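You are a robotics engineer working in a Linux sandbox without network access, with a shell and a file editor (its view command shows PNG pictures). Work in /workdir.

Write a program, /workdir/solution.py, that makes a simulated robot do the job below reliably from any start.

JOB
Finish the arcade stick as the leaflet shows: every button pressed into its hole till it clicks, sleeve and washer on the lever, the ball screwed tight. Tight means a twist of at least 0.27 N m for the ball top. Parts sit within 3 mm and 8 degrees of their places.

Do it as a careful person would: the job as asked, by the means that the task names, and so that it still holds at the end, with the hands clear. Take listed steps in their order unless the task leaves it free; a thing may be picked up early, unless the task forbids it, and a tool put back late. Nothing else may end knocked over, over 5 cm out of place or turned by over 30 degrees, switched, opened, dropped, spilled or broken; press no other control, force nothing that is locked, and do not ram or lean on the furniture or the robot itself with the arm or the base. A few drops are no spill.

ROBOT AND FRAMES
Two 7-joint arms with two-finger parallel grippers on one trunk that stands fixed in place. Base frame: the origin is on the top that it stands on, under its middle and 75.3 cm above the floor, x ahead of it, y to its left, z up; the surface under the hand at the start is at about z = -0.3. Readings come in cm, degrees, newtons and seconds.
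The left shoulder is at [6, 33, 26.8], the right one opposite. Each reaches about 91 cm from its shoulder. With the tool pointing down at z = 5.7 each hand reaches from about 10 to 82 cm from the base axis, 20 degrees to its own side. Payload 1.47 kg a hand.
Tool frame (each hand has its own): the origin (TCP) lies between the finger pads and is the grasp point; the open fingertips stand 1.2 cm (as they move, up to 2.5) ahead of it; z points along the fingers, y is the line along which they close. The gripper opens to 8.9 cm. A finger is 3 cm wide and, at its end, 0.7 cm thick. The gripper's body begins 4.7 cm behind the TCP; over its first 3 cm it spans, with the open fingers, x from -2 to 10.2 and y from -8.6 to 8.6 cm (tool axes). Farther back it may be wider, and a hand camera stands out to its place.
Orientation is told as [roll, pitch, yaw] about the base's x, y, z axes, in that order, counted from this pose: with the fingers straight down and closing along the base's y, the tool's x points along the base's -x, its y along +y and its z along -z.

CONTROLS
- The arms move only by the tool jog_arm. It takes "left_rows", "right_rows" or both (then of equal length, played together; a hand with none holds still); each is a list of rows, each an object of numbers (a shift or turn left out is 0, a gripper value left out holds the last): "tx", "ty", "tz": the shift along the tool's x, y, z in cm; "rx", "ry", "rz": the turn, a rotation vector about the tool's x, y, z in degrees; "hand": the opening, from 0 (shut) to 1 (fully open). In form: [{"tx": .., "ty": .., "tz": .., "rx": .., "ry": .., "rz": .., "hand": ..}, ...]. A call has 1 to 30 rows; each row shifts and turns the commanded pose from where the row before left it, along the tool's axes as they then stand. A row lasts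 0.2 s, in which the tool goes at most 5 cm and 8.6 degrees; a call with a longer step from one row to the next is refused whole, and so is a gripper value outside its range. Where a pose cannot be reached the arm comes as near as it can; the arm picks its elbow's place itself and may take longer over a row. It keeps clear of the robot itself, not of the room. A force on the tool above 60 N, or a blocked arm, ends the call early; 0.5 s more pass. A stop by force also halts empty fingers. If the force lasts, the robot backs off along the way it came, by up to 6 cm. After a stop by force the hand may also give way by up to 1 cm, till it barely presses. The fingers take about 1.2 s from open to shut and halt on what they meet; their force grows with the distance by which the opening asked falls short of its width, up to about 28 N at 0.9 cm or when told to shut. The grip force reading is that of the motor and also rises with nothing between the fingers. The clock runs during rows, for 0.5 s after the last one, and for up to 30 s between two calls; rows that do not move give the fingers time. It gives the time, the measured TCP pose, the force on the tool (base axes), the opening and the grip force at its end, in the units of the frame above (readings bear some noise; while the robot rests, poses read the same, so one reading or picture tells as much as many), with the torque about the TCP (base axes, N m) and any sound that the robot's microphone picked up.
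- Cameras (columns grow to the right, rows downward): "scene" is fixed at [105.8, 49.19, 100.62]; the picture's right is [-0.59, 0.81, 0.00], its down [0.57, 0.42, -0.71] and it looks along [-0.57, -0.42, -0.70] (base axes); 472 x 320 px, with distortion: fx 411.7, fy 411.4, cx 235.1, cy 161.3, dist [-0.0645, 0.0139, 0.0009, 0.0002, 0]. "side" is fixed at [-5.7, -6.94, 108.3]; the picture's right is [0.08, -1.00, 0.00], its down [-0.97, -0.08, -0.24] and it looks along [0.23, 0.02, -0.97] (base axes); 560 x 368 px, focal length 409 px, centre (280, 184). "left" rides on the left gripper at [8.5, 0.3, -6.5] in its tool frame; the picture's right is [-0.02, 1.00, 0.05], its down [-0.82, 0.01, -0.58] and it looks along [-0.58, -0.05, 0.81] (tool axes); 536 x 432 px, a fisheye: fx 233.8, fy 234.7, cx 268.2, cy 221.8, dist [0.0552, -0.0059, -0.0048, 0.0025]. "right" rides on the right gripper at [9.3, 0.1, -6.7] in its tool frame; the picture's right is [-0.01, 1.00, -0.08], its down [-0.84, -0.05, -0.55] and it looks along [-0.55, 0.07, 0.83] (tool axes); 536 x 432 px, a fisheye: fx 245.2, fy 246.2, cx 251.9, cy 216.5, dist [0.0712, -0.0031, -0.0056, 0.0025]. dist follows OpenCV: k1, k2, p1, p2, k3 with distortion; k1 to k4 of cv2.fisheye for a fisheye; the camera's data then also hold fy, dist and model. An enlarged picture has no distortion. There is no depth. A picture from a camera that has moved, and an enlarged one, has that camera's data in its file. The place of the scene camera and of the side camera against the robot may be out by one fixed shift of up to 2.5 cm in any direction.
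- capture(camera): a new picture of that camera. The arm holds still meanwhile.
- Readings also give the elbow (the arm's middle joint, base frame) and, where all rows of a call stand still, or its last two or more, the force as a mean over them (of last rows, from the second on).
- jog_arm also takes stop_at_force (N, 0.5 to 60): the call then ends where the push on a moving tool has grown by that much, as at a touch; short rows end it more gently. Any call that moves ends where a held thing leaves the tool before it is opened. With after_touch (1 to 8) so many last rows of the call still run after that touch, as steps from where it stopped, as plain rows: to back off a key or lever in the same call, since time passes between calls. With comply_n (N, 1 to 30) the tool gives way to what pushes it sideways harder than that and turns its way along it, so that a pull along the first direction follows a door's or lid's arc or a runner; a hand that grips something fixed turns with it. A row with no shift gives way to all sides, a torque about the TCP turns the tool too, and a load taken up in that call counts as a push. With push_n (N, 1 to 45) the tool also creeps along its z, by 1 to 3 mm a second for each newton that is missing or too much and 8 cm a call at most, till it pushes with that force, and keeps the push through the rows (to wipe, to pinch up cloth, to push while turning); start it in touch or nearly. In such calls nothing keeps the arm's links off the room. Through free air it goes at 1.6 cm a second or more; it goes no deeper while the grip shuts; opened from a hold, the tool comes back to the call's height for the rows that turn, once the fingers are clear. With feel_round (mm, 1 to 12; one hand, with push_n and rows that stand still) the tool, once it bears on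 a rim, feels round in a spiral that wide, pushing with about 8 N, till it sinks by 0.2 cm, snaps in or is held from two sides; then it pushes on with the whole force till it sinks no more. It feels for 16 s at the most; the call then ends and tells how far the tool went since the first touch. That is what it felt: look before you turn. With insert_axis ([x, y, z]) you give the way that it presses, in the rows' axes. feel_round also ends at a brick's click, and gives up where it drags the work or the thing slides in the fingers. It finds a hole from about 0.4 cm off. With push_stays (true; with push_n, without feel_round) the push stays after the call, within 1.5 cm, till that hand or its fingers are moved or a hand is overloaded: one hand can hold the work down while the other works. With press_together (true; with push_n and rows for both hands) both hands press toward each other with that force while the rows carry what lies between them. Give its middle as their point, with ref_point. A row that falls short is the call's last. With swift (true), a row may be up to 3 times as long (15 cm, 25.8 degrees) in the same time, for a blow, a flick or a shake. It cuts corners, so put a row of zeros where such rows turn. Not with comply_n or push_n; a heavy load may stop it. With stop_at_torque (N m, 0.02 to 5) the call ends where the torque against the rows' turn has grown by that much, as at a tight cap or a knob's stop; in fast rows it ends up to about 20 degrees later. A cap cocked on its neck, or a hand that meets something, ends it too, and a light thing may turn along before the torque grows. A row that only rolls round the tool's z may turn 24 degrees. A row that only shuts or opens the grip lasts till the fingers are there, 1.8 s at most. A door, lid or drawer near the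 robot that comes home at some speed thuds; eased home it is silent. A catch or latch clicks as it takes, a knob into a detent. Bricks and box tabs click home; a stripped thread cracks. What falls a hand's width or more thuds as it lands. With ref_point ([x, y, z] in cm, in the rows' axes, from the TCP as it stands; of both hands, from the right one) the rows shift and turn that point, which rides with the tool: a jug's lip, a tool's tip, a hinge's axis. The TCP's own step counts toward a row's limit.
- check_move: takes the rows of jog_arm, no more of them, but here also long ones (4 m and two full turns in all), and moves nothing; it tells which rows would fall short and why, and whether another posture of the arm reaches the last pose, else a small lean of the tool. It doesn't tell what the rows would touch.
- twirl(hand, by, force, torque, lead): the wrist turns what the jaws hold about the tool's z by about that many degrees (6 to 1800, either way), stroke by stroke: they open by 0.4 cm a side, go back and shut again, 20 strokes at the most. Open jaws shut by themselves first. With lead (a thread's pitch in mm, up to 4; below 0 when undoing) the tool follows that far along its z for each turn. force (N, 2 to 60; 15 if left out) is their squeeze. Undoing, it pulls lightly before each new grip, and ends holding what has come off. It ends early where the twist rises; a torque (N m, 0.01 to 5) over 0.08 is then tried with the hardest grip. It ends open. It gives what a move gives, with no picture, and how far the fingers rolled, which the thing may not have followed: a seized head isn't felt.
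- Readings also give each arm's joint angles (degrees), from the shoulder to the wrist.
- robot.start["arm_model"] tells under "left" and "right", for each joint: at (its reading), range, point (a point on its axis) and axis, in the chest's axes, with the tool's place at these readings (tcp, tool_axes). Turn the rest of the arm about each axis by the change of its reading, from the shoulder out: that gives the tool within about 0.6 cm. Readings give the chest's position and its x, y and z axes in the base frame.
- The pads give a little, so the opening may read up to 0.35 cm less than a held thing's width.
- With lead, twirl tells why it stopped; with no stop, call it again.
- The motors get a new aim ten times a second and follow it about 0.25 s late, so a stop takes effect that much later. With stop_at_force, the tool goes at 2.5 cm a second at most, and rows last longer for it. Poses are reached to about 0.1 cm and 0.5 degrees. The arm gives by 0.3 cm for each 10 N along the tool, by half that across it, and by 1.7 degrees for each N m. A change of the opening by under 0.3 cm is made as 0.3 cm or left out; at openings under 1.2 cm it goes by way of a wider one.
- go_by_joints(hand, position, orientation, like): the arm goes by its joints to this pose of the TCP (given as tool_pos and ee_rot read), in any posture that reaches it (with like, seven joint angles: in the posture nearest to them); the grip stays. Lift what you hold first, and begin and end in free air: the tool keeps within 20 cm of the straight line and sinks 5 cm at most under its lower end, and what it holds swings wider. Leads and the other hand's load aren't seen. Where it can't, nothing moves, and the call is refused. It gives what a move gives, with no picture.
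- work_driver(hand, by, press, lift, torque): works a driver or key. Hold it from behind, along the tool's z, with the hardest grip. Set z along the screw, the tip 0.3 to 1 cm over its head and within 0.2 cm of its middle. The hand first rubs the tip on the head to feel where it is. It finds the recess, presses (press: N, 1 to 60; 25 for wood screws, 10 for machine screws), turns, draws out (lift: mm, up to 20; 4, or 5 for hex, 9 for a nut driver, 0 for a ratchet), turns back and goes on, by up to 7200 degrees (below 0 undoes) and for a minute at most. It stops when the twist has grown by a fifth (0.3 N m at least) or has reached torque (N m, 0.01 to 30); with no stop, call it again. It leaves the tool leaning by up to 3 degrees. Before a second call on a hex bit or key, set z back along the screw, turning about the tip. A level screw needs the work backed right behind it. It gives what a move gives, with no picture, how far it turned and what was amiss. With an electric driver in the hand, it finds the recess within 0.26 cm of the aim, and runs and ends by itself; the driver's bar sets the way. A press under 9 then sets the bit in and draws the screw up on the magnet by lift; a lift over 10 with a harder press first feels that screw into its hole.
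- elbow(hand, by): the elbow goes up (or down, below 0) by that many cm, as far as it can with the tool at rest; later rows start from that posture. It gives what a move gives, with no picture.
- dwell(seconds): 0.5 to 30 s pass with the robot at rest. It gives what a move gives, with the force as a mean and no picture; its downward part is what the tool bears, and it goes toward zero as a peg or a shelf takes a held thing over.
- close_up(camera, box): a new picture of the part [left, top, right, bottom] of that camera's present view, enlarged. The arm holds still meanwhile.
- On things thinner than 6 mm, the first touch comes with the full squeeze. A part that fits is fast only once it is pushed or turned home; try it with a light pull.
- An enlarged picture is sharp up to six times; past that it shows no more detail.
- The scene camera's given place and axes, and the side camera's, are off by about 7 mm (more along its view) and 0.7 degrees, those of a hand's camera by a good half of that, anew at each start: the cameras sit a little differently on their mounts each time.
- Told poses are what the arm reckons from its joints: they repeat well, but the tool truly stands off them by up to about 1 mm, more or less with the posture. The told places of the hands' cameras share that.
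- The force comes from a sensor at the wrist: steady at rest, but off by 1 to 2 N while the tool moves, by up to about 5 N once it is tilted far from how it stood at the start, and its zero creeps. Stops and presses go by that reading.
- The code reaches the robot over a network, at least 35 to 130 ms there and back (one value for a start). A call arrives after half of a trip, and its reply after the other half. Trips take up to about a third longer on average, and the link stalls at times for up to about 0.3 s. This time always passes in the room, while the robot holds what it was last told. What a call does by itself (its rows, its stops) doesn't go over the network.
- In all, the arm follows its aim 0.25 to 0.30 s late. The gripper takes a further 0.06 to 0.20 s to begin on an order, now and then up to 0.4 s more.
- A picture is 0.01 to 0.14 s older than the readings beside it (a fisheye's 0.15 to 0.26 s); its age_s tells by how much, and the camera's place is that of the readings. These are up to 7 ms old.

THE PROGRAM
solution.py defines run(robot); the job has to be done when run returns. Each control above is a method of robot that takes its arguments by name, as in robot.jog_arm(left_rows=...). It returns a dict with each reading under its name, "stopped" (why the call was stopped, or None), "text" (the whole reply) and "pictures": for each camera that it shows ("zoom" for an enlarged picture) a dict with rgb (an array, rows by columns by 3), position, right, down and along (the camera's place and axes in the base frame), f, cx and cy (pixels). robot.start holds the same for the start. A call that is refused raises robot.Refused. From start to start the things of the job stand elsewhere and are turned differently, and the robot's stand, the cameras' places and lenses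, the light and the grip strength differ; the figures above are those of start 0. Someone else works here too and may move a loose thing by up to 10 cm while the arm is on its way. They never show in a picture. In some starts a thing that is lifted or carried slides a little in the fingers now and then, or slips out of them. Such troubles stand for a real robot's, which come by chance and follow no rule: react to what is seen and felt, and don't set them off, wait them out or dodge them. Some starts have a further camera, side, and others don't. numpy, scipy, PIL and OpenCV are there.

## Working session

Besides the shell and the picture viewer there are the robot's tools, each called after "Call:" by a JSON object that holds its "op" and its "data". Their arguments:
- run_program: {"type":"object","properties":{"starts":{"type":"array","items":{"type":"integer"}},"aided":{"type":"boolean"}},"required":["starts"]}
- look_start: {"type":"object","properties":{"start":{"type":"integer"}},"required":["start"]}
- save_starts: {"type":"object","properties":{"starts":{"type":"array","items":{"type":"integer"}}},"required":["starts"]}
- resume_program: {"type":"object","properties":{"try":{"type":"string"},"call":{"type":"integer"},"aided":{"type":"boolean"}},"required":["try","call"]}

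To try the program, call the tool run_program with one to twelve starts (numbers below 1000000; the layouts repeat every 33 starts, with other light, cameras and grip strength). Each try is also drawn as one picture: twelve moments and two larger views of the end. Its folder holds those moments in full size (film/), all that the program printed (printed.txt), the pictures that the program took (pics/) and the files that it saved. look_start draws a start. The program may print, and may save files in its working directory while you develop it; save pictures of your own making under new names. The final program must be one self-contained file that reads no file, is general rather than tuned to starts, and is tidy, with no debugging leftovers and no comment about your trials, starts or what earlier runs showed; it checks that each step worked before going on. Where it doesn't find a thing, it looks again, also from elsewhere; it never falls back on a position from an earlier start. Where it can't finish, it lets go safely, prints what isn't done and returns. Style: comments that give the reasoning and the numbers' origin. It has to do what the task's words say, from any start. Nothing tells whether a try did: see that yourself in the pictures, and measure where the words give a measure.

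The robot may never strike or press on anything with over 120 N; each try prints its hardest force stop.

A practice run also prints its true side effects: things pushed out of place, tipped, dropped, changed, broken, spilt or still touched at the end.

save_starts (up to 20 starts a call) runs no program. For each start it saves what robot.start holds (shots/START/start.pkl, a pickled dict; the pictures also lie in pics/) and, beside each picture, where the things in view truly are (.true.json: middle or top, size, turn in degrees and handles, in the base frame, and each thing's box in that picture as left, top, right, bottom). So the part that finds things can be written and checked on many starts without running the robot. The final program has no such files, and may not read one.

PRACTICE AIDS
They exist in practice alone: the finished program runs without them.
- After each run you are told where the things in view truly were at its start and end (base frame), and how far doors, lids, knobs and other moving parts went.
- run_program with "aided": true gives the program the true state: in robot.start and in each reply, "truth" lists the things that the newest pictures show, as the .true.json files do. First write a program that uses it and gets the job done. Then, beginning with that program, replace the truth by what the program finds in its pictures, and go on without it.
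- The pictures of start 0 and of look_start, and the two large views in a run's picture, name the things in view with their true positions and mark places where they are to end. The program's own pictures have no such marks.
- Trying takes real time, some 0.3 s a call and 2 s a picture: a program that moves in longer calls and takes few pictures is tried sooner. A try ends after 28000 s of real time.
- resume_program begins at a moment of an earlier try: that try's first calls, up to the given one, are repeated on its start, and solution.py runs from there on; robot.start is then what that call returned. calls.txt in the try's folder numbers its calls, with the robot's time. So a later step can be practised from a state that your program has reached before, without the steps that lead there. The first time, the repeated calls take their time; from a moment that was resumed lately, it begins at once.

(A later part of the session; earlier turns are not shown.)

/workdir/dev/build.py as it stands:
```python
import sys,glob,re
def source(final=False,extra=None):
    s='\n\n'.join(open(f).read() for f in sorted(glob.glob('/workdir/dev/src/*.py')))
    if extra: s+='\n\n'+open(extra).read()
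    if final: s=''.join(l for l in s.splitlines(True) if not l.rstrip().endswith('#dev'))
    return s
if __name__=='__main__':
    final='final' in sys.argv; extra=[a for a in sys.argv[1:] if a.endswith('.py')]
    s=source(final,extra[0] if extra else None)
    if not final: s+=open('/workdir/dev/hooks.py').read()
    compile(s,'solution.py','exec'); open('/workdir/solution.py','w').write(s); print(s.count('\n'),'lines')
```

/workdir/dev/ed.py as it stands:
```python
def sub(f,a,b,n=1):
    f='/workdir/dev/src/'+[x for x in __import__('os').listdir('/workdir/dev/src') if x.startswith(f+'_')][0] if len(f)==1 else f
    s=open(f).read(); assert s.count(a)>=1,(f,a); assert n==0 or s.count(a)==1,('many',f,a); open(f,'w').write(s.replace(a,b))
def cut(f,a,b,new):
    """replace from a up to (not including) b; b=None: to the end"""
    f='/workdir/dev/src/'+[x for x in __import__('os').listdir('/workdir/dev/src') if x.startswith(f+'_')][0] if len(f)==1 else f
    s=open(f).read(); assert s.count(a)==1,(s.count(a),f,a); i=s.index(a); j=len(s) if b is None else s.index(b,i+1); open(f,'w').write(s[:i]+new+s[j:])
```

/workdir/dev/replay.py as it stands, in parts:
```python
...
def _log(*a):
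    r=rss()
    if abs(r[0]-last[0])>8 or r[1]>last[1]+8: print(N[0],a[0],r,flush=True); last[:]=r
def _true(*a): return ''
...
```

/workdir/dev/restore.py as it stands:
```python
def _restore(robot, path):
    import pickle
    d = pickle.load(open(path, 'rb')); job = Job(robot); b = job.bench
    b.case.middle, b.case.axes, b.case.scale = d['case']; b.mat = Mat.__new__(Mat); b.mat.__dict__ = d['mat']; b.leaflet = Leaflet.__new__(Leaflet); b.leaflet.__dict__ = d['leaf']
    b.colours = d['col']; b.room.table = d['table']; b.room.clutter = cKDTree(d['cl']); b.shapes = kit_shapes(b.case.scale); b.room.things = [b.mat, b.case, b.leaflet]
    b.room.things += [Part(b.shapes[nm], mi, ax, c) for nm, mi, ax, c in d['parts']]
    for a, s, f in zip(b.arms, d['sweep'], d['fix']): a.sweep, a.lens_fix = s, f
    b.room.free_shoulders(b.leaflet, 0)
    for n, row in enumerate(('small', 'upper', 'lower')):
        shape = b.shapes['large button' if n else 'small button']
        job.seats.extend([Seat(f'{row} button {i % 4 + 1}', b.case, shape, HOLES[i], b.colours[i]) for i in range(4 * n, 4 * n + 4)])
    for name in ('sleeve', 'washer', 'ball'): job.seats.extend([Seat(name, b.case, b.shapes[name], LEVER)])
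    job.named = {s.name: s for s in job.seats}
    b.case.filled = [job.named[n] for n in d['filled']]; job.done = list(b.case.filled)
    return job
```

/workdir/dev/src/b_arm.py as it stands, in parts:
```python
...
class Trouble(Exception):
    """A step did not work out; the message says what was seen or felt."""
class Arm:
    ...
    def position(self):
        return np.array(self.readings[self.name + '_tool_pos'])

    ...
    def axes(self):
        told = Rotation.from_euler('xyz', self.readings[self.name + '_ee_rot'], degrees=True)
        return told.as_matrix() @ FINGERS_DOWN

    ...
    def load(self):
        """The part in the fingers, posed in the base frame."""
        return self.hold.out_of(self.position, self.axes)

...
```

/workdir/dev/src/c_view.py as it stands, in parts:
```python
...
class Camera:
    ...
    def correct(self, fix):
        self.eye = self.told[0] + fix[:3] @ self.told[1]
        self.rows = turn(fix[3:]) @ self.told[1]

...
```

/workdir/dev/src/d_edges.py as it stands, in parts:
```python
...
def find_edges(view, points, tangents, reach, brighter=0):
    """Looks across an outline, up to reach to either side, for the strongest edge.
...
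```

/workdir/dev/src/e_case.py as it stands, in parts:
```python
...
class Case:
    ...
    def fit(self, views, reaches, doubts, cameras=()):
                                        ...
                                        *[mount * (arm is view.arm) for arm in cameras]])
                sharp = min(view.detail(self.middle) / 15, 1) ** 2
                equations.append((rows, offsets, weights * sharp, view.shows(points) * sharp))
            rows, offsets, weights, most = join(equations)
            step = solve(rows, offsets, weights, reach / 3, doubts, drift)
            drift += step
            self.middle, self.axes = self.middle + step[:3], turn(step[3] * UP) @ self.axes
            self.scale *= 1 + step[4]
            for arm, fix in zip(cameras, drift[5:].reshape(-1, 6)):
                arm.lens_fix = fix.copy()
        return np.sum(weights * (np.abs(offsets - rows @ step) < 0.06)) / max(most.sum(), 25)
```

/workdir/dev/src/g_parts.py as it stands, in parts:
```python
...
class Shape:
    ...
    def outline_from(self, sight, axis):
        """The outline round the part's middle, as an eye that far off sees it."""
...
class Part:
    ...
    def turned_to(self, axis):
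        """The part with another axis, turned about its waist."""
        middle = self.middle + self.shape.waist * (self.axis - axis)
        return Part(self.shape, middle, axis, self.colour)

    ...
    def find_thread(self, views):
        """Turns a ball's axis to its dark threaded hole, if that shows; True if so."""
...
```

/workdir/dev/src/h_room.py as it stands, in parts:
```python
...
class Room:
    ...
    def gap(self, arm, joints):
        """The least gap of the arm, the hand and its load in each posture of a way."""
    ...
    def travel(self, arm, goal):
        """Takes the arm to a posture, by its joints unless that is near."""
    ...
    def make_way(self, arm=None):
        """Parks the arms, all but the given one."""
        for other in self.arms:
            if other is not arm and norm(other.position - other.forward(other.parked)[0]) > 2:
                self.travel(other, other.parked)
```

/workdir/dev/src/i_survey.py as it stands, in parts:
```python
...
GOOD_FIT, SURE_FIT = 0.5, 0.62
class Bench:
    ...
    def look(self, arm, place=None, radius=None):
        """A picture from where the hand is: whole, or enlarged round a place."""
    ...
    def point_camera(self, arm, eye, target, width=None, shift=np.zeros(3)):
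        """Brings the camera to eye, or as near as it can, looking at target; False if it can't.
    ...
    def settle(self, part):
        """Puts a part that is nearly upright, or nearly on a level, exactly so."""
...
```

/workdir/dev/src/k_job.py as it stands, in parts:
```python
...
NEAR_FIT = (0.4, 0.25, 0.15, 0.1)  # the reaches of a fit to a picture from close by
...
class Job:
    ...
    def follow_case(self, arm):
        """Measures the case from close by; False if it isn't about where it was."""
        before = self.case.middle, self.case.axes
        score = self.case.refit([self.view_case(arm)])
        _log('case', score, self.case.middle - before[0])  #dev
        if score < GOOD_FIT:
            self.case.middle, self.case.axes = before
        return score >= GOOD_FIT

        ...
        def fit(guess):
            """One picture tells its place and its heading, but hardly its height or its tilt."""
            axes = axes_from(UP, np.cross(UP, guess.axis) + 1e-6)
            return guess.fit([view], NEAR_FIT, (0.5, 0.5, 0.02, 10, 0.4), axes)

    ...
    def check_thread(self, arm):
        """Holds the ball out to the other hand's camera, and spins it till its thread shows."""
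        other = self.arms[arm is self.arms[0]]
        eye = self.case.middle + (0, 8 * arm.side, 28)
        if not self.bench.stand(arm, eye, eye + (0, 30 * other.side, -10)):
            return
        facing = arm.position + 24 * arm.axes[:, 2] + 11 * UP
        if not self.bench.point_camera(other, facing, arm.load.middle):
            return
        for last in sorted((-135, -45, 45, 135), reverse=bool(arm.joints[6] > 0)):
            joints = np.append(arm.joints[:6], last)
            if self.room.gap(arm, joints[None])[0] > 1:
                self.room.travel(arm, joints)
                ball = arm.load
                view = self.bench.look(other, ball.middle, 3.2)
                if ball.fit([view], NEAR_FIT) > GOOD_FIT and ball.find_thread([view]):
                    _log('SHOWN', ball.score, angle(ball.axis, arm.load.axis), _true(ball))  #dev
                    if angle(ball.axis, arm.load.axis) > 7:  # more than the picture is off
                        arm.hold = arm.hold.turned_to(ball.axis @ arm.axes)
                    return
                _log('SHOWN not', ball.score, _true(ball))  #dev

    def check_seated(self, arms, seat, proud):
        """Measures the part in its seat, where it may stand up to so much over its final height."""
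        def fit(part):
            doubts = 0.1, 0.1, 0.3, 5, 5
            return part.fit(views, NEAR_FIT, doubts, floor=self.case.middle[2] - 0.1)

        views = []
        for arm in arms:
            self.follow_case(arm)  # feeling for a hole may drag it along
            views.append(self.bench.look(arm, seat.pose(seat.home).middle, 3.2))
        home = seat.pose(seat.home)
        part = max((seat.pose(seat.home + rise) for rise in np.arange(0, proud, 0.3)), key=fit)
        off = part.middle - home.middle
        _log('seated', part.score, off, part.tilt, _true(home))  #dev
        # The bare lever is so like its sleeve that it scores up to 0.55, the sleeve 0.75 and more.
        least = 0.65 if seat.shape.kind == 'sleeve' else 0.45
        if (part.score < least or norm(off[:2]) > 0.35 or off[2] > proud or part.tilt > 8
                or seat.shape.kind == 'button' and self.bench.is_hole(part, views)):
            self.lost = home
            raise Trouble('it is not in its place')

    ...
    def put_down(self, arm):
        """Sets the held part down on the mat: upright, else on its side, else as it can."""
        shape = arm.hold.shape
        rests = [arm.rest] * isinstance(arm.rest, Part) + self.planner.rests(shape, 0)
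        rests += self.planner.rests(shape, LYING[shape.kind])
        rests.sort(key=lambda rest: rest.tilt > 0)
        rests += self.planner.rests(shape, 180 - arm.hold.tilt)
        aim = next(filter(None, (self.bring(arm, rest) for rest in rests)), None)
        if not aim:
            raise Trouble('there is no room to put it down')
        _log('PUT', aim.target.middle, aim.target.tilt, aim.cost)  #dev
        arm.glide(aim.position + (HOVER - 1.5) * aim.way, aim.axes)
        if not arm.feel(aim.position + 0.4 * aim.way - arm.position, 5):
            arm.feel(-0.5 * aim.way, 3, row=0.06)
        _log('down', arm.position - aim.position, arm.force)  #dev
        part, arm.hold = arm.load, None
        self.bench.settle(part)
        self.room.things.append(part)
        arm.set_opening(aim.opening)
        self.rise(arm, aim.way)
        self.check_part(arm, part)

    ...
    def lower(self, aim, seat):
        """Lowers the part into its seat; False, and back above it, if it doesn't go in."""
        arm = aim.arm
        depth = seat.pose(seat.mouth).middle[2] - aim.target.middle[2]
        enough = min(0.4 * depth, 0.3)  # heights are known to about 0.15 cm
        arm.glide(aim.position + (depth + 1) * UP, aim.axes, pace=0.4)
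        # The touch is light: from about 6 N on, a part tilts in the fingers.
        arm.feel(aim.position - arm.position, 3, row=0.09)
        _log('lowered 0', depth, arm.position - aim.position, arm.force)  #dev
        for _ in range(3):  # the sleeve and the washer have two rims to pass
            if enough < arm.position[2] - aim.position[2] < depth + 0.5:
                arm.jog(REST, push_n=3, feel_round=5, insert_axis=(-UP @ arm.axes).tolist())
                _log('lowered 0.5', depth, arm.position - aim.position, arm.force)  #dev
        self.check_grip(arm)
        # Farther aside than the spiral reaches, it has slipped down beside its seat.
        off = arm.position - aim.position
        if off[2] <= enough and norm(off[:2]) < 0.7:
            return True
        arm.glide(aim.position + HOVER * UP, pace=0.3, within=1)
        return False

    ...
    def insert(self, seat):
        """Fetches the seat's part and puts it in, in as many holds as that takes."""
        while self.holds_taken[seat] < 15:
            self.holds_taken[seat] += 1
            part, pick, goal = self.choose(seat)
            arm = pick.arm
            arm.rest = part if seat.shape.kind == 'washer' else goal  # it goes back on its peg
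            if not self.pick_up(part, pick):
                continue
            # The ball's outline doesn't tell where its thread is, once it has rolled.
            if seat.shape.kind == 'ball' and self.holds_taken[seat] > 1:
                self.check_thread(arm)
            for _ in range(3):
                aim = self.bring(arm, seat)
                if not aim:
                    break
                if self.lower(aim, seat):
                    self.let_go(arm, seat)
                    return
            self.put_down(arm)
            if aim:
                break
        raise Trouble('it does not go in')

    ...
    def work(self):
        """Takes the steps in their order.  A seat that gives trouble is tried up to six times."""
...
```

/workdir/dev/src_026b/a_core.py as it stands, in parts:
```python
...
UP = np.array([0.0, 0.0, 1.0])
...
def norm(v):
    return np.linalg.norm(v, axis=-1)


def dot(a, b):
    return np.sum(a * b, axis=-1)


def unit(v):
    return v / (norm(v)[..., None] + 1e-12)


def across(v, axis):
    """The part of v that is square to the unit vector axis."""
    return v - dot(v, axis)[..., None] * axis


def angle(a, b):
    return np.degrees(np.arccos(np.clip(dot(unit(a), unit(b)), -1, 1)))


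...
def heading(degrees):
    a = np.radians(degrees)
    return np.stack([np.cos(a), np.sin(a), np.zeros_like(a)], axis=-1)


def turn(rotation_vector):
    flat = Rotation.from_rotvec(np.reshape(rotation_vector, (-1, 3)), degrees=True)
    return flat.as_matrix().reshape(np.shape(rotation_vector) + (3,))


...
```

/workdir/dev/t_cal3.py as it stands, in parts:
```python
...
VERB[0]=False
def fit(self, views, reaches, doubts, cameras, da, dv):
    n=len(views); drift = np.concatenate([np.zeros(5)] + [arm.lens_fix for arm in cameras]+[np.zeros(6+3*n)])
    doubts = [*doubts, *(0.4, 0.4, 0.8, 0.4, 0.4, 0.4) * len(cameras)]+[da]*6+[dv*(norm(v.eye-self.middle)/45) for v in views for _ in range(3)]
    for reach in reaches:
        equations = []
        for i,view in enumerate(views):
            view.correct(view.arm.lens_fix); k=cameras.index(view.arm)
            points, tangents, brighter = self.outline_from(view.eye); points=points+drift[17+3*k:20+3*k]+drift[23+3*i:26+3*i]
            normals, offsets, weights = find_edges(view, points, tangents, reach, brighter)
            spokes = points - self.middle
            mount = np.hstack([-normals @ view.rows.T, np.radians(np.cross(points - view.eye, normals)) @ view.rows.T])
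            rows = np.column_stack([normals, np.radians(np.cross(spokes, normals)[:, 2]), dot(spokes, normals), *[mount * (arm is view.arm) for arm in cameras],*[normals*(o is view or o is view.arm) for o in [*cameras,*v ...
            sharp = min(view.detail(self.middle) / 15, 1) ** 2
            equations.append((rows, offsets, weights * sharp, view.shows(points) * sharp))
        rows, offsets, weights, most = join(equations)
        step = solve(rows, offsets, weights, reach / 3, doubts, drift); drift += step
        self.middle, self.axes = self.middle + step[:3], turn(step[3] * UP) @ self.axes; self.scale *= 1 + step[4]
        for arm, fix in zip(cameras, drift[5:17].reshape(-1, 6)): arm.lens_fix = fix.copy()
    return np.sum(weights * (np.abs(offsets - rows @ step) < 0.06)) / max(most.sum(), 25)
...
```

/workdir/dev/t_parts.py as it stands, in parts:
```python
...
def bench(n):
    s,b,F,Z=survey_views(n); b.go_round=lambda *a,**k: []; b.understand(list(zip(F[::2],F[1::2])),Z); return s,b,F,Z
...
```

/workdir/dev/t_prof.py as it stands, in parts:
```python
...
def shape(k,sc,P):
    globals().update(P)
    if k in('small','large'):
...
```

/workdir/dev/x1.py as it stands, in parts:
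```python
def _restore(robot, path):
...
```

```bash
cd /workdir/dev; export OMP_NUM_THREADS=1; export R='[(1e-6,.05),(1e-6,.12),(.1,.05)]'; (python3 t_cal3.py 4029 4026 4030 4032 4034 4035 > /tmp/a.txt 2>&1 & python3 t_cal3.py 4037 4040 4041 4042 4051 3016 > /tmp/b.txt 2>&1; wait); cat /tmp/a.txt /tmp/b.txt; grep -n '\.fit(' src/[efi]_*.py | cut -c1-150; sed -n '/def refit/,$p' src/e_case.py | head -20; grep 'calibrated' ../runs/031_start3033/log.txt | cut -c1-100; grep -l 'calibrated [0-9]* 0.11' ../runs/0[23]*/log.txt
```

```text
4029  0.218  0.001  0.052 |  0.185 -0.053  0.056 |  0.103 -0.239  0.049 |
4026  0.116 -0.063  0.034 |  0.133 -0.142  0.033 |  0.106 -0.067  0.029 |
4030  0.108 -0.054  0.028 |  0.118 -0.125  0.030 |  0.112 -0.097  0.029 |
4032  0.094  0.191  0.023 |  0.095  0.210  0.023 |  0.075  0.024  0.022 |
4034  0.105  0.022  0.070 |  0.107  0.049  0.070 |  0.100 -0.015  0.069 |
4035  0.121 -0.052  0.037 |  0.137 -0.063  0.042 |  0.113 -0.136  0.039 |
4037  0.065 -0.038  0.024 |  0.066 -0.034  0.024 |  0.067 -0.084  0.024 |
4040  0.087  0.142  0.030 |  0.086  0.129  0.032 |  0.099 -0.039  0.027 |
4041  0.065 -0.034  0.023 |  0.100 -0.064  0.022 |  0.073 -0.065  0.023 |
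4042  0.141 -0.092  0.042 |  0.122 -0.094  0.041 |  0.133 -0.045  0.039 |
4051  0.105  0.003  0.028 |  0.135 -0.009  0.034 |  0.112 -0.023  0.028 |
3016  0.161 -0.019  0.037 |  0.223  0.008  0.040 |  0.186 -0.079  0.037 |
src/e_case.py:88:        return self.fit(views, (0.7, 0.4, 0.25, 0.15, 0.1), (0.5, 0.5, 0.02, 2, 1e-6))
src/i_survey.py:162:        score = case.fit(of_case, (1.2, 1, 0.6, 0.3, 0.15, 0.1), (2, 2, 1, 5, 0.05), self.arms)
src/i_survey.py:229:        return max(guesses, key=lambda part: part.fit(spot.views, (0.3, 0.2, 0.15)))
src/i_survey.py:348:        self.case.fit([view for view in views if view.shows(self.case.at(HOLES)).mean() > 0.5],
src/i_survey.py:361:        self.case.fit(self.far_views + views, (0.6, 0.3, 0.15, 0.1), doubts, self.arms)
    def refit(self, views):
        """Follows the case where it has slid a little."""
        return self.fit(views, (0.7, 0.4, 0.25, 0.15, 0.1), (0.5, 0.5, 0.02, 2, 1e-6))

    def fit(self, views, reaches, doubts, cameras=()):
        """Fits shift, yaw and scale to the views, and with them the given arms' camera mounts.

        Returns the share of the outline that lies on edges.
        """
        drift = np.concatenate([np.zeros(5)] + [arm.lens_fix for arm in cameras])
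        # The mounts are told to about 0.4 cm, twice that along the view, and 0.4 degrees.
        doubts = [*doubts, *(0.4, 0.4, 0.8, 0.4, 0.4, 0.4) * len(cameras)]
        for reach in reaches:
            equations = []
            for view in views:
                view.correct(view.arm.lens_fix)
                points, tangents, brighter = self.outline_from(view.eye)
                normals, offsets, weights = find_edges(view, points, tangents, reach, brighter)
                spokes = points - self.middle
                mount = np.hstack([-normals @ view.rows.T,
[150] calibrated 19 0.59 [54.11, 16.0, 5.14] 0.99 [-1.5, 0.05, -0.28, 0.01, -0.99, -0.26] [0.42, -0.
[428] calibrated 18 0.94 [54.07, 15.94, 5.26] 0.99 [-0.7, -0.37, 0.27, 0.35, 0.26, -0.05] [0.42, -0.
[455] recalibrated -0.01 [54.07, 15.96, 5.24] 99.26 [-0.72, -0.27, 0.35, 0.21, 0.23, -0.03] [0.47, -
../runs/029_start3004/log.txt
```

```bash
cd /workdir/dev; export OMP_NUM_THREADS=1; cp -r src /tmp/src_033; cat > /tmp/e.py <<'E'
import sys; sys.path.insert(0,'/workdir/dev')
from ed import *
sub('e','''        drift = np.concatenate([np.zeros(5)] + [arm.lens_fix for arm in cameras])
        # The mounts are told to about 0.4 cm, twice that along the view, and 0.4 degrees.
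        doubts = [*doubts, *(0.4, 0.4, 0.8, 0.4, 0.4, 0.4) * len(cameras)]
        for reach in reaches:
            equations = []
            for view in views:
                view.correct(view.arm.lens_fix)
                points, tangents, brighter = self.outline_from(view.eye)
                normals, offsets, weights = find_edges(view, points, tangents, reach, brighter)
                spokes = points - self.middle
''','''        slips = np.zeros((len(views), 3))
        drift = np.concatenate([np.zeros(5), *slips] + [arm.lens_fix for arm in cameras])
        # Each told pose is off by up to 1 mm, which must not be blamed on the mounts.  These are
        # told to about 0.4 cm, twice that along the view, and 0.4 degrees.
        doubts = [*doubts, *[0.05 if cameras else 1e-6] * slips.size,
                  *(0.4, 0.4, 0.8, 0.4, 0.4, 0.4) * len(cameras)]
        for reach in reaches:
            equations = []
            for view, slip in zip(views, slips):
                view.correct(view.arm.lens_fix)
                points, tangents, brighter = self.outline_from(view.eye)
                spokes, points = points - self.middle, points + slip
                normals, offsets, weights = find_edges(view, points, tangents, reach, brighter)
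''')
sub('e','''                                        dot(spokes, normals),
''','''                                        dot(spokes, normals),
                                        *[normals * (other is view) for other in views],
''')
sub('e','''            for arm, fix in zip(cameras, drift[5:].reshape(-1, 6)):
''','''            slips += step[5:5 + slips.size].reshape(-1, 3)
            for arm, fix in zip(cameras, drift[5 + slips.size:].reshape(-1, 6)):
''')
E
python3 /tmp/e.py; sed -i 's/^def fit(self, views, reaches, doubts, cameras, da, dv):/&\n    if da is None: return self.fit(views,reaches,doubts,cameras)/' t_cal3.py;  export R='[(1e-6,.05),(None,0)]'; (python3 t_cal3.py 4029 4026 4032 4034 > /tmp/a.txt 2>&1 & python3 t_cal3.py 4042 4051 3016 > /tmp/b.txt 2>&1; R='[(1.2,1,.6,.3,.15,.1)]' python3 t_cal2.py 3033 /workdir/runs/029_start3004 | grep -v 'case search' ; wait); cat /tmp/a.txt /tmp/b.txt; grep -n 'calibrated\|case search' ../runs/029_start3004/log.txt | cut -c1-90 | head
```

```text
3033 [53.42 16.5   4.82] 1.0
   0.622 [54.02 16.34  4.17] [ 0.21 -0.93  0.78  0.55  0.26  0.36] [ 0.32 -0.35  0.22  0.01 -0.68 -0.04] 0.8
/workdir/runs/029_start3004 [36.35 30.78  4.82] 1.0
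   0.119 [36.56 30.59  4.91] [-0.46 -0.21  0.24  0.1  -0.36  0.28] [-0.23  0.01  0.17  0.37 -0.03 -0.36] 0.8
4029  0.218  0.001  0.052 |  0.215  0.011  0.066 |
4026  0.116 -0.063  0.034 |  0.114 -0.061  0.039 |
4032  0.094  0.191  0.023 |  0.094  0.187  0.036 |
4034  0.105  0.022  0.070 |  0.103  0.021  0.069 |
4042  0.141 -0.092  0.042 |  0.144 -0.096  0.042 |
4051  0.105  0.003  0.028 |  0.103  0.004  0.038 |
3016  0.161 -0.019  0.037 |  0.160 -0.023  0.038 |
4:[16] case search 0.29 [36.35, 30.78, 4.82] 309
5:[147] calibrated 18 0.11 [36.58, 30.56, 4.89] 0.97 [-0.5, -0.21, 0.26, 0.11, -0.4, 0.25]
7:[150] case search 0.44 [45.58, 28.18, 4.89] 126
8:[281] calibrated 21 0.97 [45.91, 27.5, 4.96] 1.04 [-0.4, -0.04, 0.14, -0.31, -0.05, 0.16
47:[344] recalibrated -0.05 [45.91, 27.5, 4.91] 104.08 [-0.4, -0.04, 0.21, -0.35, -0.05, 0
```

```bash
cd /workdir/dev; export OMP_NUM_THREADS=1; cat > /tmp/e.py <<'E'
import sys; sys.path.insert(0,'/workdir/dev')
from ed import *
cut('e','''        # Each told pose is off by up to 1 mm''','''        for reach in reaches:''','''        # Each told pose misplaces the case by about 1 mm a metre, which must not be blamed on the
        # mounts.  These are told to about 0.4 cm, twice that along the view, and 0.4 degrees.
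        play = [norm(view.eye - self.middle) / 1000 if cameras else 1e-6 for view in views]
        doubts = [*doubts, *np.repeat(play, 3), *(0.4, 0.4, 0.8, 0.4, 0.4, 0.4) * len(cameras)]
''')
E
python3 /tmp/e.py; R='[(1.2,1,.6,.3,.15,.1),(1.2,),(2,),(2,1.6,1.2,1,.6,.3,.15,.1),(1.2,1.2,1.2,1,1,.6,.6,.3,.3,.15,.1)]' python3 t_cal2.py 3033;  sed -n '/def search/,/def refit/p' src/e_case.py; grep -h 'case search' ../runs/02[5-9]*/log.txt ../runs/03[13]*/log.txt | awk '{print $4}' | sort | tr '\n' ' '
```

```text
case search 0.61 [53.42, 16.5, 4.82] 111
3033 [53.42 16.5   4.82] 1.0
   0.624 [54.02 16.33  4.2 ] [ 0.17 -0.96  0.77  0.56  0.24  0.39] [ 0.31 -0.34  0.22  0.01 -0.69 -0.01] 0.8
   0.233 [53.86 16.52  4.23] [ 0.23 -0.28  0.9  -0.23  0.1   0.46] [ 0.16 -0.47  0.25  0.26 -0.62 -0.09] 0.1
   0.281 [54.03 16.02  5.24] [-0.74 -0.34  0.45  0.15  0.13  0.12] [ 0.39 -0.06 -0.28  0.01 -0.72 -0.22] 0.1
   0.98 [54.09 15.94  5.28] [-0.68 -0.24  0.32  0.18  0.27 -0.03] [ 0.5  -0.11 -0.21  0.08 -0.6  -0.34] 1.0
   0.98 [54.09 15.94  5.28] [-0.68 -0.24  0.32  0.18  0.27 -0.03] [ 0.5  -0.11 -0.21  0.08 -0.6  -0.34] 1.4
    def search(self, views, near, half):
        """Looks for the panel, turned any way, round a place; True if it was found."""
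        points, tangents, brighter = panel_outline(self.covered)
        turns = turn(np.arange(0, 360, 3.0)[:, None] * UP)
        plane = grid(np.append(near[:2], self.middle[2]), np.eye(3), half, 0.3)
        score, best, place = match(
            views, plane, [(self.scale * points @ t.T, tangents @ t.T, brighter) for t in turns])
        _log('case search', score, place, best * 3)  #dev
        if score > 0.28:  # the panel scores about 0.5, other things under 0.2
            self.middle, self.axes = place, turns[best]
        return score > 0.28

    def outline_from(self, eye):
        points, tangents, brighter = panel_outline(self.covered)
        rim = np.any(np.abs(points[:, :2]) > CASE_HALF - 0.01, axis=1)
        covered = np.any(norm(points[:, None] - HOLES[self.covered]) < 2.2, axis=1)
        points, tangents = self.at(points), tangents @ self.axes.T
        # The near rim has the case's equally dark wall behind it.
        clear = ~covered & ~(rim & (dot(np.cross(tangents, UP), eye - points) > -1))
        pieces = [(points[clear], tangents[clear], brighter[clear])]
        for part in self.fitted:
            spokes, tangents, brighter = part.shape.outline_from(eye - part.middle, UP)
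            above = np.flatnonzero((part.middle + spokes)[:, 2] > self.middle[2] - 0.005)[::3]
            pieces.append((part.middle + spokes[above], tangents[above], brighter[above]))
        return join(pieces)

    def refit(self, views):
0.22 0.27 0.29 0.3 0.36 0.44 0.45 0.47 0.47 0.5 0.5 0.5 0.51 0.51 0.52 0.52 0.52 0.52 0.53 0.54 0.55 0.59 0.6 0.6 0.61 0.61 0.61 0.61 0.62 0.62 0.62 0.62 0.62 0.62 0.62 0.63 0.63 0.63 0.63 0.63 0.63 0.63 0.63 0.64 0.64 0.64 0.64 0.64 0.65 0.65 0.65 0.66 0.66 0.67 0.67 0.67 0.68 0.68 0.68 0.69 0.7 0.7 0.7 0.7 0.7 0.7 0.7 0.72 0.72 
```

```bash
cd /workdir/dev; export OMP_NUM_THREADS=1; grep -A1 'case search 0.[23]' ../runs/02[5-9]*/log.txt ../runs/03[13]*/log.txt | cut -c9-130; export R='[(2,1.6,1.2,1.2,1,.6,.3,.15,.1)]'; (python3 t_cal2.py 4029 4026 4030 4032 4034 4035 3004 3005 3008 3011 3024 3026 3010 3015 3023 > /tmp/a.txt 2>&1 & python3 t_cal2.py 4037 4040 4041 4042 4051 4057 3013 3016 3029 3032 3033 59 3025 3027 3031 > /tmp/b.txt 2>&1; wait); cat /tmp/a.txt /tmp/b.txt | grep '^   ' | awk '{print $1}' | tr '\n' ' '
```

```text
025_start46/log.txt:[18] case search 0.3 [42.52, 32.88, 4.82] 138
025_start46/log.txt-[149] calibrated 20 0.96 [42.25, 32.73, 5.5] 1.04 [0.35, -0.35, -0.88, 0.24, -0.02, -0.35] [-0.02, 0.2

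026_start64/log.txt:[18] case search 0.36 [51.32, 25.15, 4.82] 123
026_start64/log.txt-[151] calibrated 20 0.92 [51.66, 25.16, 4.77] 1.04 [0.08, 0.08, -0.24, 0.61, 0.12, -0.43] [0.37, 0.02,

029_start3004/log.txt:[16] case search 0.29 [36.35, 30.78, 4.82] 309
029_start3004/log.txt-[147] calibrated 18 0.11 [36.58, 30.56, 4.89] 0.97 [-0.5, -0.21, 0.26, 0.11, -0.4, 0.25] [-0.17, -0.

031_start3004/log.txt:[16] case search 0.27 [36.29, 30.57, 4.82] 309
031_start3004/log.txt-[21] case search 0.5 [45.38, 27.77, 4.82] 126

031_start3016/log.txt:[18] case search 0.22 [47.11, 27.25, 4.82] 228
031_start3016/log.txt-[23] case search 0.5 [42.84, 33.4, 4.82] 138
0.981 0.978 0.967 0.974 0.985 0.977 0.976 0.973 0.964 d=rundir(n); ~~~~~~~~~~~~~~~~~~~~~~~~~~~~~~~~~~~~~~~~~~~~~~~~~~~~~~^^^ 0.968 0.969 0.986 0.985 0.97 0.982 0.966 0.969 0.968 0.974 0.98 0.957 0.986 0.973 0.982 
```

```bash
cd /workdir/dev; export OMP_NUM_THREADS=1; sed -n '/^def match/,$p' src/d_edges.py; tail -3 /tmp/a.txt | cut -c1-150
```

```text
def match(views, plane, outlines, tone=lambda colours: colours.max(axis=-1)):
    """Slides flat outlines (points, tangents, brighter) over a plane as the views show it.

    Returns the share of the best one that lies on edges, its index, and its place on the plane.
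    """
    step = norm(plane[0, 1] - plane[0, 0])
    field, seen = np.zeros(plane.shape[:2]), 0
    for view in (view for view in views if view.shows(plane[::8, ::8]).any()):
        slope, shown = gradient(tone(view.colours(plane))), view.shows(plane)
        field, seen = field + shown * slope / (np.abs(slope) + view.grain), seen + shown
    shape = [cv2.getOptimalDFTSize(n) for n in field.shape]
    spectrum = np.fft.fft2(blur(field / np.maximum(seen, np.max(seen) / 2 + 0.5), 0.7), shape)
    results = []
    for index, (points, tangents, brighter) in enumerate(outlines):
        stamp = np.zeros(shape, complex)
        column, row = np.round(points[:, :2] / step).astype(int).T
        np.add.at(stamp, (row, column), brighter * (tangents[:, 1] - 1j * tangents[:, 0]))
        score = np.fft.ifft2(spectrum * np.fft.fft2(stamp).conj()).real
        score = score[:plane.shape[0], :plane.shape[1]] / np.abs(brighter).sum()
        results.append((score.max(), index, plane.reshape(-1, 3)[score.argmax()]))
    return max(results, key=lambda result: result[0])


def median_colour(views, spots, share=1.0):
    """The median colour at each view's spots, or at the darkest share of them.

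    Hues are compared by the angle between such colours.
    """
    seen = np.vstack([view.colours(at)[view.shows(at)] for view, at in zip(views, spots)])
    seen = seen[np.argsort(norm(seen))[:round(share * len(seen))]]
    return np.median(unit(seen), axis=0) * np.median(norm(seen)) if len(seen) else np.zeros(3)
    d=rundir(n); line=[l for l in open(d+'/log.txt') if '] calibrated' in l][0]; last=int(line[1:line.index(']')])
                      ~~~~~~~~~~~~~~~~~~~~~~~~~~~~~~~~~~~~~~~~~~~~~~~~~~~~~~^^^
IndexError: list index out of range
```

```bash
cd /workdir/dev; export OMP_NUM_THREADS=1; cat > /tmp/e.py <<'E'
import sys; sys.path.insert(0,'/workdir/dev')
from ed import *
sub('e','''        turns = turn(np.arange(0, 360, 3.0)[:, None] * UP)
''','''        sizes = self.scale * np.array([0.95, 1, 1.05])  # size and height may be that far off
        poses = list(itertools.product(sizes, turn(np.arange(0, 360, 3.0)[:, None] * UP)))
''')
sub('e','''[(self.scale * points @ t.T, tangents @ t.T, brighter) for t in turns])''','''[(size * points @ t.T, tangents @ t.T, brighter) for size, t in poses])''')
sub('e','''        if score > 0.28:  # the panel scores about 0.5, other things under 0.2
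            self.middle, self.axes = place, turns[best]
        return score > 0.28
''','''        found = score > 0.34  # the panel scores about 0.6, and half of that the wrong way round
        if found:
            self.middle, self.axes = place, poses[best][1]
        return found
''')
sub('i','''        score = case.fit(of_case, (1.2, 1, 0.6, 0.3, 0.15, 0.1), (2, 2, 1, 5, 0.05), self.arms)
''','''        reaches = 2, 1.6, 1.2, 1.2, 1, 0.6, 0.3, 0.15, 0.1
        score = case.fit(of_case, reaches, (2, 2, 1, 5, 0.05), self.arms)
''')
sub('i','''        if score < GOOD_FIT:
            raise Trouble('the views''','''        if score < 0.7:  # it is over 0.9 if the case has stayed in its place
            raise Trouble('the views''')
cut('k','''        facing = arm.position + 24''','''    def check_seated''','''        place, ahead, blank = arm.position, arm.axes[:, 2], 0
        for slant in (25, 80):  # from in front, then from the side
            cos, sin, _ = heading(slant)
            eye = place + 26 * (cos * ahead + sin * unit(across(UP, ahead)))
            if not self.bench.point_camera(other, eye, arm.load.middle):
                continue
            for last in sorted(range(-150, 151, 60), reverse=bool(arm.joints[6] > 0)):
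                joints = np.append(arm.joints[:6], last)
                if self.room.gap(arm, np.linspace(arm.joints, joints, 12)).min() < 2:
                    continue
                self.room.travel(arm, joints)
                ball = arm.load
                view = self.bench.look(other, ball.middle, 3.2)
                if ball.fit([view], NEAR_FIT) > GOOD_FIT and ball.find_thread([view]):
                    _log('SHOWN', ball.score, angle(ball.axis, arm.load.axis), _true(ball))  #dev
                    if angle(ball.axis, arm.load.axis) > 7:  # more than the picture is off
                        arm.hold = arm.hold.turned_to(ball.axis @ arm.axes)
                    return
                _log('SHOWN not', slant, last, ball.score, _true(ball))  #dev
                blank += ball.score > GOOD_FIT
        if blank > 3:  # so a pad hides it, and the next hold has to be square to this one
            arm.hold = arm.hold.turned_to(heading(90))

''')
sub('k','''        for _ in range(3):  # the sleeve and the washer have two rims to pass
''','''        if seat.shape.kind == 'ball' and arm.position[2] - aim.position[2] > enough:
            enough = arm.position[2] - aim.position[2] - 0.33  # its thread begins 0.5 inside it
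        for _ in range(3):  # the sleeve and the washer have two rims to pass
''')
E
python3 /tmp/e.py; R='[(2,1.6,1.2,1.2,1,.6,.3,.15,.1)]' ; export R; time python3 t_cal2.py /workdir/runs/029_start3004 46 64 3016 4026 | grep -v '^[0-9/]' | cut -c1-70; sed -n '/def check_thread/,/def check_seated/p' src/k_job.py | head -12; cat /workdir/shots/25/pics/*scene.true.json | python3 -c "
import json,sys
d=json.load(sys.stdin); d=d if isinstance(d,list) else d.get('things',d); print([t for t in d if 'ball' in t['name']])"
```

```text
case search 0.29 [46.25, 28.08, 4.82] 846
    def check_thread(self, arm):
        """Holds the ball out to the other hand's camera, and spins it till its thread shows."""
        other = self.arms[arm is self.arms[0]]
        eye = self.case.middle + (0, 8 * arm.side, 28)
        if not self.bench.stand(arm, eye, eye + (0, 30 * other.side, -10)):
            return
        place, ahead, blank = arm.position, arm.axes[:, 2], 0
        for slant in (25, 80):  # from in front, then from the side
            cos, sin, _ = heading(slant)
            eye = place + 26 * (cos * ahead + sin * unit(across(UP, ahead)))
            if not self.bench.point_camera(other, eye, arm.load.middle):
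                continue
[{'name': 'ball top', 'centre': [75.7, 29.6, 1.3], 'size': [3.4, 3.4, 3.2], 'yaw': -51.0, 'tilt': 123, 'foot_top_z': [-1.6, 4.2], 'box': [164, 222, 175, 233]}]Traceback (most recent call last):
  File "/workdir/dev/t_cal2.py", line 14, in <module>
    t=time.time(); sc=case.fit(V,R,(2,2,1,5,.05),arms); print('  ',round(sc,3),case.middle,*[a.lens_fix for a in arms],round(time.time()-t,1))
                      ~~~~~~~~^^^^^^^^^^^^^^^^^^^^^^^^
  File "/tmp/sol_14436.py", line 697, in fit
    rows, offsets, weights, most = join(equations)
    ^^^^^^^^^^^^^^^^^^^^^^^^^^^^
ValueError: not enough values to unpack (expected 4, got 0)

real	0m3.251s
user	0m3.053s
sys	0m0.271s
```

```bash
cd /workdir/dev; export OMP_NUM_THREADS=1; cat > /tmp/e.py <<'E'
import sys; sys.path.insert(0,'/workdir/dev')
from ed import *
sub('k','''            # The ball's outline doesn't tell where its thread is, once it has rolled.
            if seat.shape.kind == 'ball' and self.holds_taken[seat] > 1:
                self.check_thread(arm)
            for _ in range(3):
''','''            for misses in range(3):
                # The ball's outline doesn't tell where its thread is, if it has rolled.
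                if seat.shape.kind == 'ball' and (misses or self.holds_taken[seat] > 1):
                    self.check_thread(arm)
''')
E
python3 /tmp/e.py; export R='[(2,1.6,1.2,1.2,1,.6,.3,.15,.1)]'; python3 t_cal2.py 46 64 3016 4026 | grep -v '^[0-9/]' | cut -c1-50; cat restore.py > x1.py; cat >> x1.py <<'E'
def run(robot):
    job = _restore(robot, '/workdir/runs/033_start4051/state637.pkl')
    job.seats = job.seats[14:]; job.holds_taken[job.seats[0]] = 1
    job.work()
    job.room.make_way()
E
python3 build.py x1.py
```

```text
case search 0.37 [42.82, 32.58, 4.82] 855
   0.966 [42.25 32.73  5.5 ] [ 0.34 -0.38 -0.9   0
case search 0.44 [51.32, 25.15, 4.82] 843
   0.976 [51.65 25.15  4.78] [ 0.11  0.15 -0.22  0
case search 0.24 [82.21, -10.55, 4.82] 306
case search 0.66 [42.84, 33.1, 4.82] 858
   0.97 [42.35 32.67  5.42] [-0.13  0.45 -0.16  0.
case search 0.69 [32.68, -2.71, 4.82] 1002
   0.978 [32.82 -3.03  5.22] [ 0.07 -0.44  0.84  0
2507 lines
```

Call:
{"op": "resume_program", "data": {"try": "033_start4051", "call": 637, "aided": true}}

```text
start 4051: the program ran to its end; ended at 1493 s after 184 calls; force stops 0; side effects: none; picture: runs/034_start4051/film.png
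truly, at the start (base frame, cm): arcade stick case middle [50.8, 8.9, 4.5], turned 104.0 degrees; shaft sleeve middle [59.1, 39.5, 1.8], turned 91.0 degrees; dust washer middle [40.7, 31.8, 1.9], turned 87.0 degrees; large red pushbutton middle [75.3, -12.7, 1.0], turned -122.0 degrees; large yellow pushbutton middle [58.5, -16.3, 2.0], turned 158.0 degrees; large green pushbutton middle [50.3, -20.0, 2.0], turned 75.0 degrees; large blue pushbutton middle [61.4, 31.5, 2.0], turned 79.0 degrees; large blue pushbutton middle [74.6, -0.2, 1.0], turned -60.0 degrees; large red pushbutton middle [63.4, 11.1, 2.0], turned 138.0 degrees; large yellow pushbutton middle [31.8, 36.0, 1.0], turned 172.0 degrees; large green pushbutton middle [68.0, -1.3, 2.0], turned -123.0 degrees; small white pushbutton middle [47.9, -7.7, 2.0], turned 57.0 degrees; small orange pushbutton middle [54.8, 27.9, 2.0], turned -143.0 degrees; small orange pushbutton middle [71.0, 38.5, 1.0], turned 40.0 degrees; small white pushbutton middle [41.7, -21.6, 2.0], turned 12.0 degrees; ball top middle [75.7, 29.7, 1.3], turned -50.0 degrees
truly, at the end (base frame, cm): arcade stick case middle [50.8, 8.9, 4.5], turned 104.0 degrees; shaft sleeve middle [54.0, 1.6, 6.2], turned 151.0 degrees; dust washer middle [54.0, 1.7, 5.2], turned 137.0 degrees; large red pushbutton middle [53.4, 11.7, 4.6], turned -140.0 degrees; large yellow pushbutton middle [49.7, 10.8, 4.6], turned -180.0 degrees; large green pushbutton middle [52.2, 18.8, 4.6], turned 59.0 degrees; large blue pushbutton middle [55.5, 8.7, 4.6], turned 48.0 degrees; large blue pushbutton middle [48.6, 17.9, 4.6], turned -20.0 degrees; large red pushbutton middle [51.9, 7.8, 4.6], turned -90.0 degrees; large yellow pushbutton middle [52.5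, 15.2, 4.6], turned 143.0 degrees; large green pushbutton middle [48.9, 14.3, 4.6], turned -125.0 degrees; small white pushbutton middle [43.0, 16.5, 4.6], turned 99.0 degrees; small orange pushbutton middle [44.7, 9.6, 4.6], turned 117.0 degrees; small orange pushbutton middle [43.8, 13.1, 4.6], turned -42.0 degrees; small white pushbutton middle [45.5, 6.2, 4.6], turned -30.0 degrees; ball top middle [54.0, 1.6, 9.0], turned -171.0 degrees
```

```bash
cd /workdir/dev; grep -v 'thread 0.0\|sweep\|gripped\|down \|REFUSED' ../runs/034_start4051/log.txt | cut -c1-115 | head -60
```

```text
[2] PICK ball left [50.61, -16.62, 2.44] 0.0 lam 0.0 cost 0.0
[5] hover 0.88 [0.03, -0.15, -0.01] hue 2 ERR [0.14, 0.03, 0.22] tilt 0/122
[5] thread 0.42 [0.73, -0.35, 0.59]
[5] REPLAN
[5] PICK ball left [50.59, -16.74, 2.47] 125.31 lam 97.5 cost 4.85
[9] hover 0.86 [-0.31, 0.05, -0.07] hue 2 ERR [-0.22, 0.11, 0.19] tilt 125/122
[21] SHOWN not 25 -150 0.94 ERR [0.04, -0.01, 0.01] tilt 19/18
[24] SHOWN not 25 -90 0.94 ERR [0.12, 0.11, 0.03] tilt 51/49
[27] SHOWN not 25 -30 0.86 ERR [0.15, 0.34, -0.1] tilt 110/108
[30] SHOWN not 25 30 0.85 ERR [0.01, 0.3, -0.16] tilt 169/167
[33] SHOWN not 25 90 0.95 ERR [0.03, 0.25, -0.13] tilt 132/133
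[36] SHOWN not 25 150 0.94 ERR [0.07, 0.13, 0.01] tilt 73/73
[40] SHOWN not 80 150 0.8 ERR [0.05, -0.0, 0.25] tilt 72/73
[43] thread 0.4 [0.71, 0.0, 0.71]
[43] SHOWN 0.72 0.71 ERR [0.08, 0.1, 0.12] tilt 133/133
[50] hold 0.62 [0.17, 0.02, 0.0] ERR [0.37, 0.03, -0.32] tilt 57/54
[50] PUT [50.57, -16.62, 2.55] 57.0 7.04
[56] hover 0.86 [-0.04, -0.28, -0.04] hue 2 ERR [0.01, -0.01, 0.22] tilt 57/54
[56] PICK ball right [50.51, -17.01, 2.55] 56.96 lam 30.0 cost 3.24
[62] hover 0.58 [0.34, 0.1, -0.01] hue 3 ERR [0.35, 0.08, 0.24] tilt 57/54
[73] thread 0.56 [0.56, 0.77, -0.31]
[73] SHOWN 0.73 7.3 ERR [-0.06, -0.33, 0.03] tilt 69/68
[78] hold 0.62 [0.07, 0.02, 0.0] ERR [0.3, -0.03, -0.35] tilt 57/57
[78] PUT [50.57, -16.62, 2.55] 57.0 3.71
[84] hover 0.55 [-0.14, 0.12, -0.01] hue 4 ERR [0.4, 0.04, 0.24] tilt 57/54
[84] PICK ball right [50.4, -16.46, 2.55] 57.05 lam 30.0 cost 3.26
[86] hover 0.53 [0.06, 0.05, -0.01] hue 4 ERR [0.46, 0.09, 0.24] tilt 57/54
[97] thread 0.61 [0.47, 0.86, -0.21]
[97] SHOWN 0.79 3.11 ERR [-0.08, -0.53, 0.02] tilt 76/76
[102] hold 0.5 [0.12, 0.03, 0.0] ERR [0.38, 0.03, -0.43] tilt 0/5
[102] PUT [50.57, -16.62, 2.44] 0.0 4.64
[108] hover 0.45 [-0.08, -0.09, -0.0] hue 3 ERR [0.04, -0.09, 0.56] tilt 0/0
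[108] PICK ball right [50.44, -16.69, 2.86] 0.0 lam 0.0 cost 0.36
[112] hover 0.4 [0.07, 0.43, -0.01] hue 0 ERR [0.11, 0.34, 0.55] tilt 0/0
[112] TROUBLE ball it is no longer where it was seen
[121] found 0 ball [50.44, -16.55, 2.44] 0.0 0.65 0.65 [133.0, 36.0, 52.0]
[121] PICK ball right [50.44, -16.55, 2.44] 0.0 lam 0.0 cost 0.43
[124] hover 0.92 [-0.02, 0.08, -0.04] hue 1 ERR [0.02, 0.13, 0.09] tilt 0/0
[135] thread 0.58 [0.26, 0.83, -0.5]
[135] SHOWN 0.71 3.02 ERR [-0.07, -0.16, 0.09] tilt 57/59
[142] hold 0.7 [0.14, 0.03, 0.01] ERR [0.24, 0.08, -0.26] tilt 0/0
[143] case 0.82 [-0.02, -0.02, -0.08]
[145] lowered 0 0.61 [-0.01, 0.03, 0.75] [1.0, 0.3, 0.6]
[146] lowered 0.5 0.61 [-0.15, 0.19, 0.05] [1.3, -0.4, 0.7]
[147] twirl None 170.0 2 [54.03, 1.47, 10.95] [50.0, 31.0, -18.0, 96.0, 11.0, 55.0, 79.0]
[149] twirl None 170.0 2 [53.96, 1.64, 10.9] [43.0, 31.0, -9.0, 95.0, 5.0, 55.0, 83.0]
[151] twirl None 170.0 2 [54.07, 1.53, 10.92] [42.0, 30.0, -7.0, 96.0, 5.0, 54.0, 83.0]
[154] case 0.65 [-0.06, -0.04, 0.0]
[155] seated 0.96 [-0.05, -0.01, 0.1] 0.0 ERR [0.06, -0.02, -0.11] tilt 0/0
[159] case 0.75 [0.04, 0.02, -0.02]
[160] case 0.77 [-0.0, -0.0, -0.02]
[163] twirl None 170.0 2 [54.02, 1.6, 10.68] [49.0, 32.0, -16.0, 95.0, 11.0, 55.0, 79.0]
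[165] twirl None 170.0 2 [54.02, 1.56, 10.67] [43.0, 31.0, -9.0, 95.0, 6.0, 54.0, 82.0]
[167] twirl None 170.0 2 [53.99, 1.59, 10.64] [42.0, 30.0, -7.0, 96.0, 5.0, 53.0, 83.0]
[169] case 0.72 [-0.04, -0.0, 0.01]
[170] seated 0.96 [-0.02, -0.03, 0.01] 0.0 ERR [0.06, -0.01, 0.07] tilt 0/0
[173] case 0.82 [-0.0, 0.01, -0.03]
[174] case 0.81 [-0.0, -0.0, -0.01]
[177] twirl None 170.0 2 [54.0, 1.55, 10.73] [51.0, 32.0, -18.0, 96.0, 12.0, 54.0, 78.0]
[179]   < twirl 1486.4 the twist at the wrist rose to the torque asked for []
```

```bash
cd /workdir/dev; cat > /tmp/e.py <<'E'
import sys; sys.path.insert(0,'/workdir/dev')
from ed import *
sub('k','''        part, arm.hold = arm.load, None
        self.bench.settle(part)
''','''        part, arm.hold = arm.load, None
        part.middle[2] = aim.target.middle[2]  # even if it has slid in the fingers
        self.bench.settle(part)
''')
sub('e','''score, place, best * 3)''','''score, place, best // 120, best % 120 * 3)''')
E
python3 /tmp/e.py; grep -n '' src/*.py | grep -v '#dev$' | awk -F: '{l=$0; sub(/^[^:]*:[^:]*:/,"",l); if (length(l)>100) print $1":"$2":"l}'; python3 build.py; rm -f ../runs/02[0-6]_*/rec.pkl.bak
```

```text
2486 lines
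```

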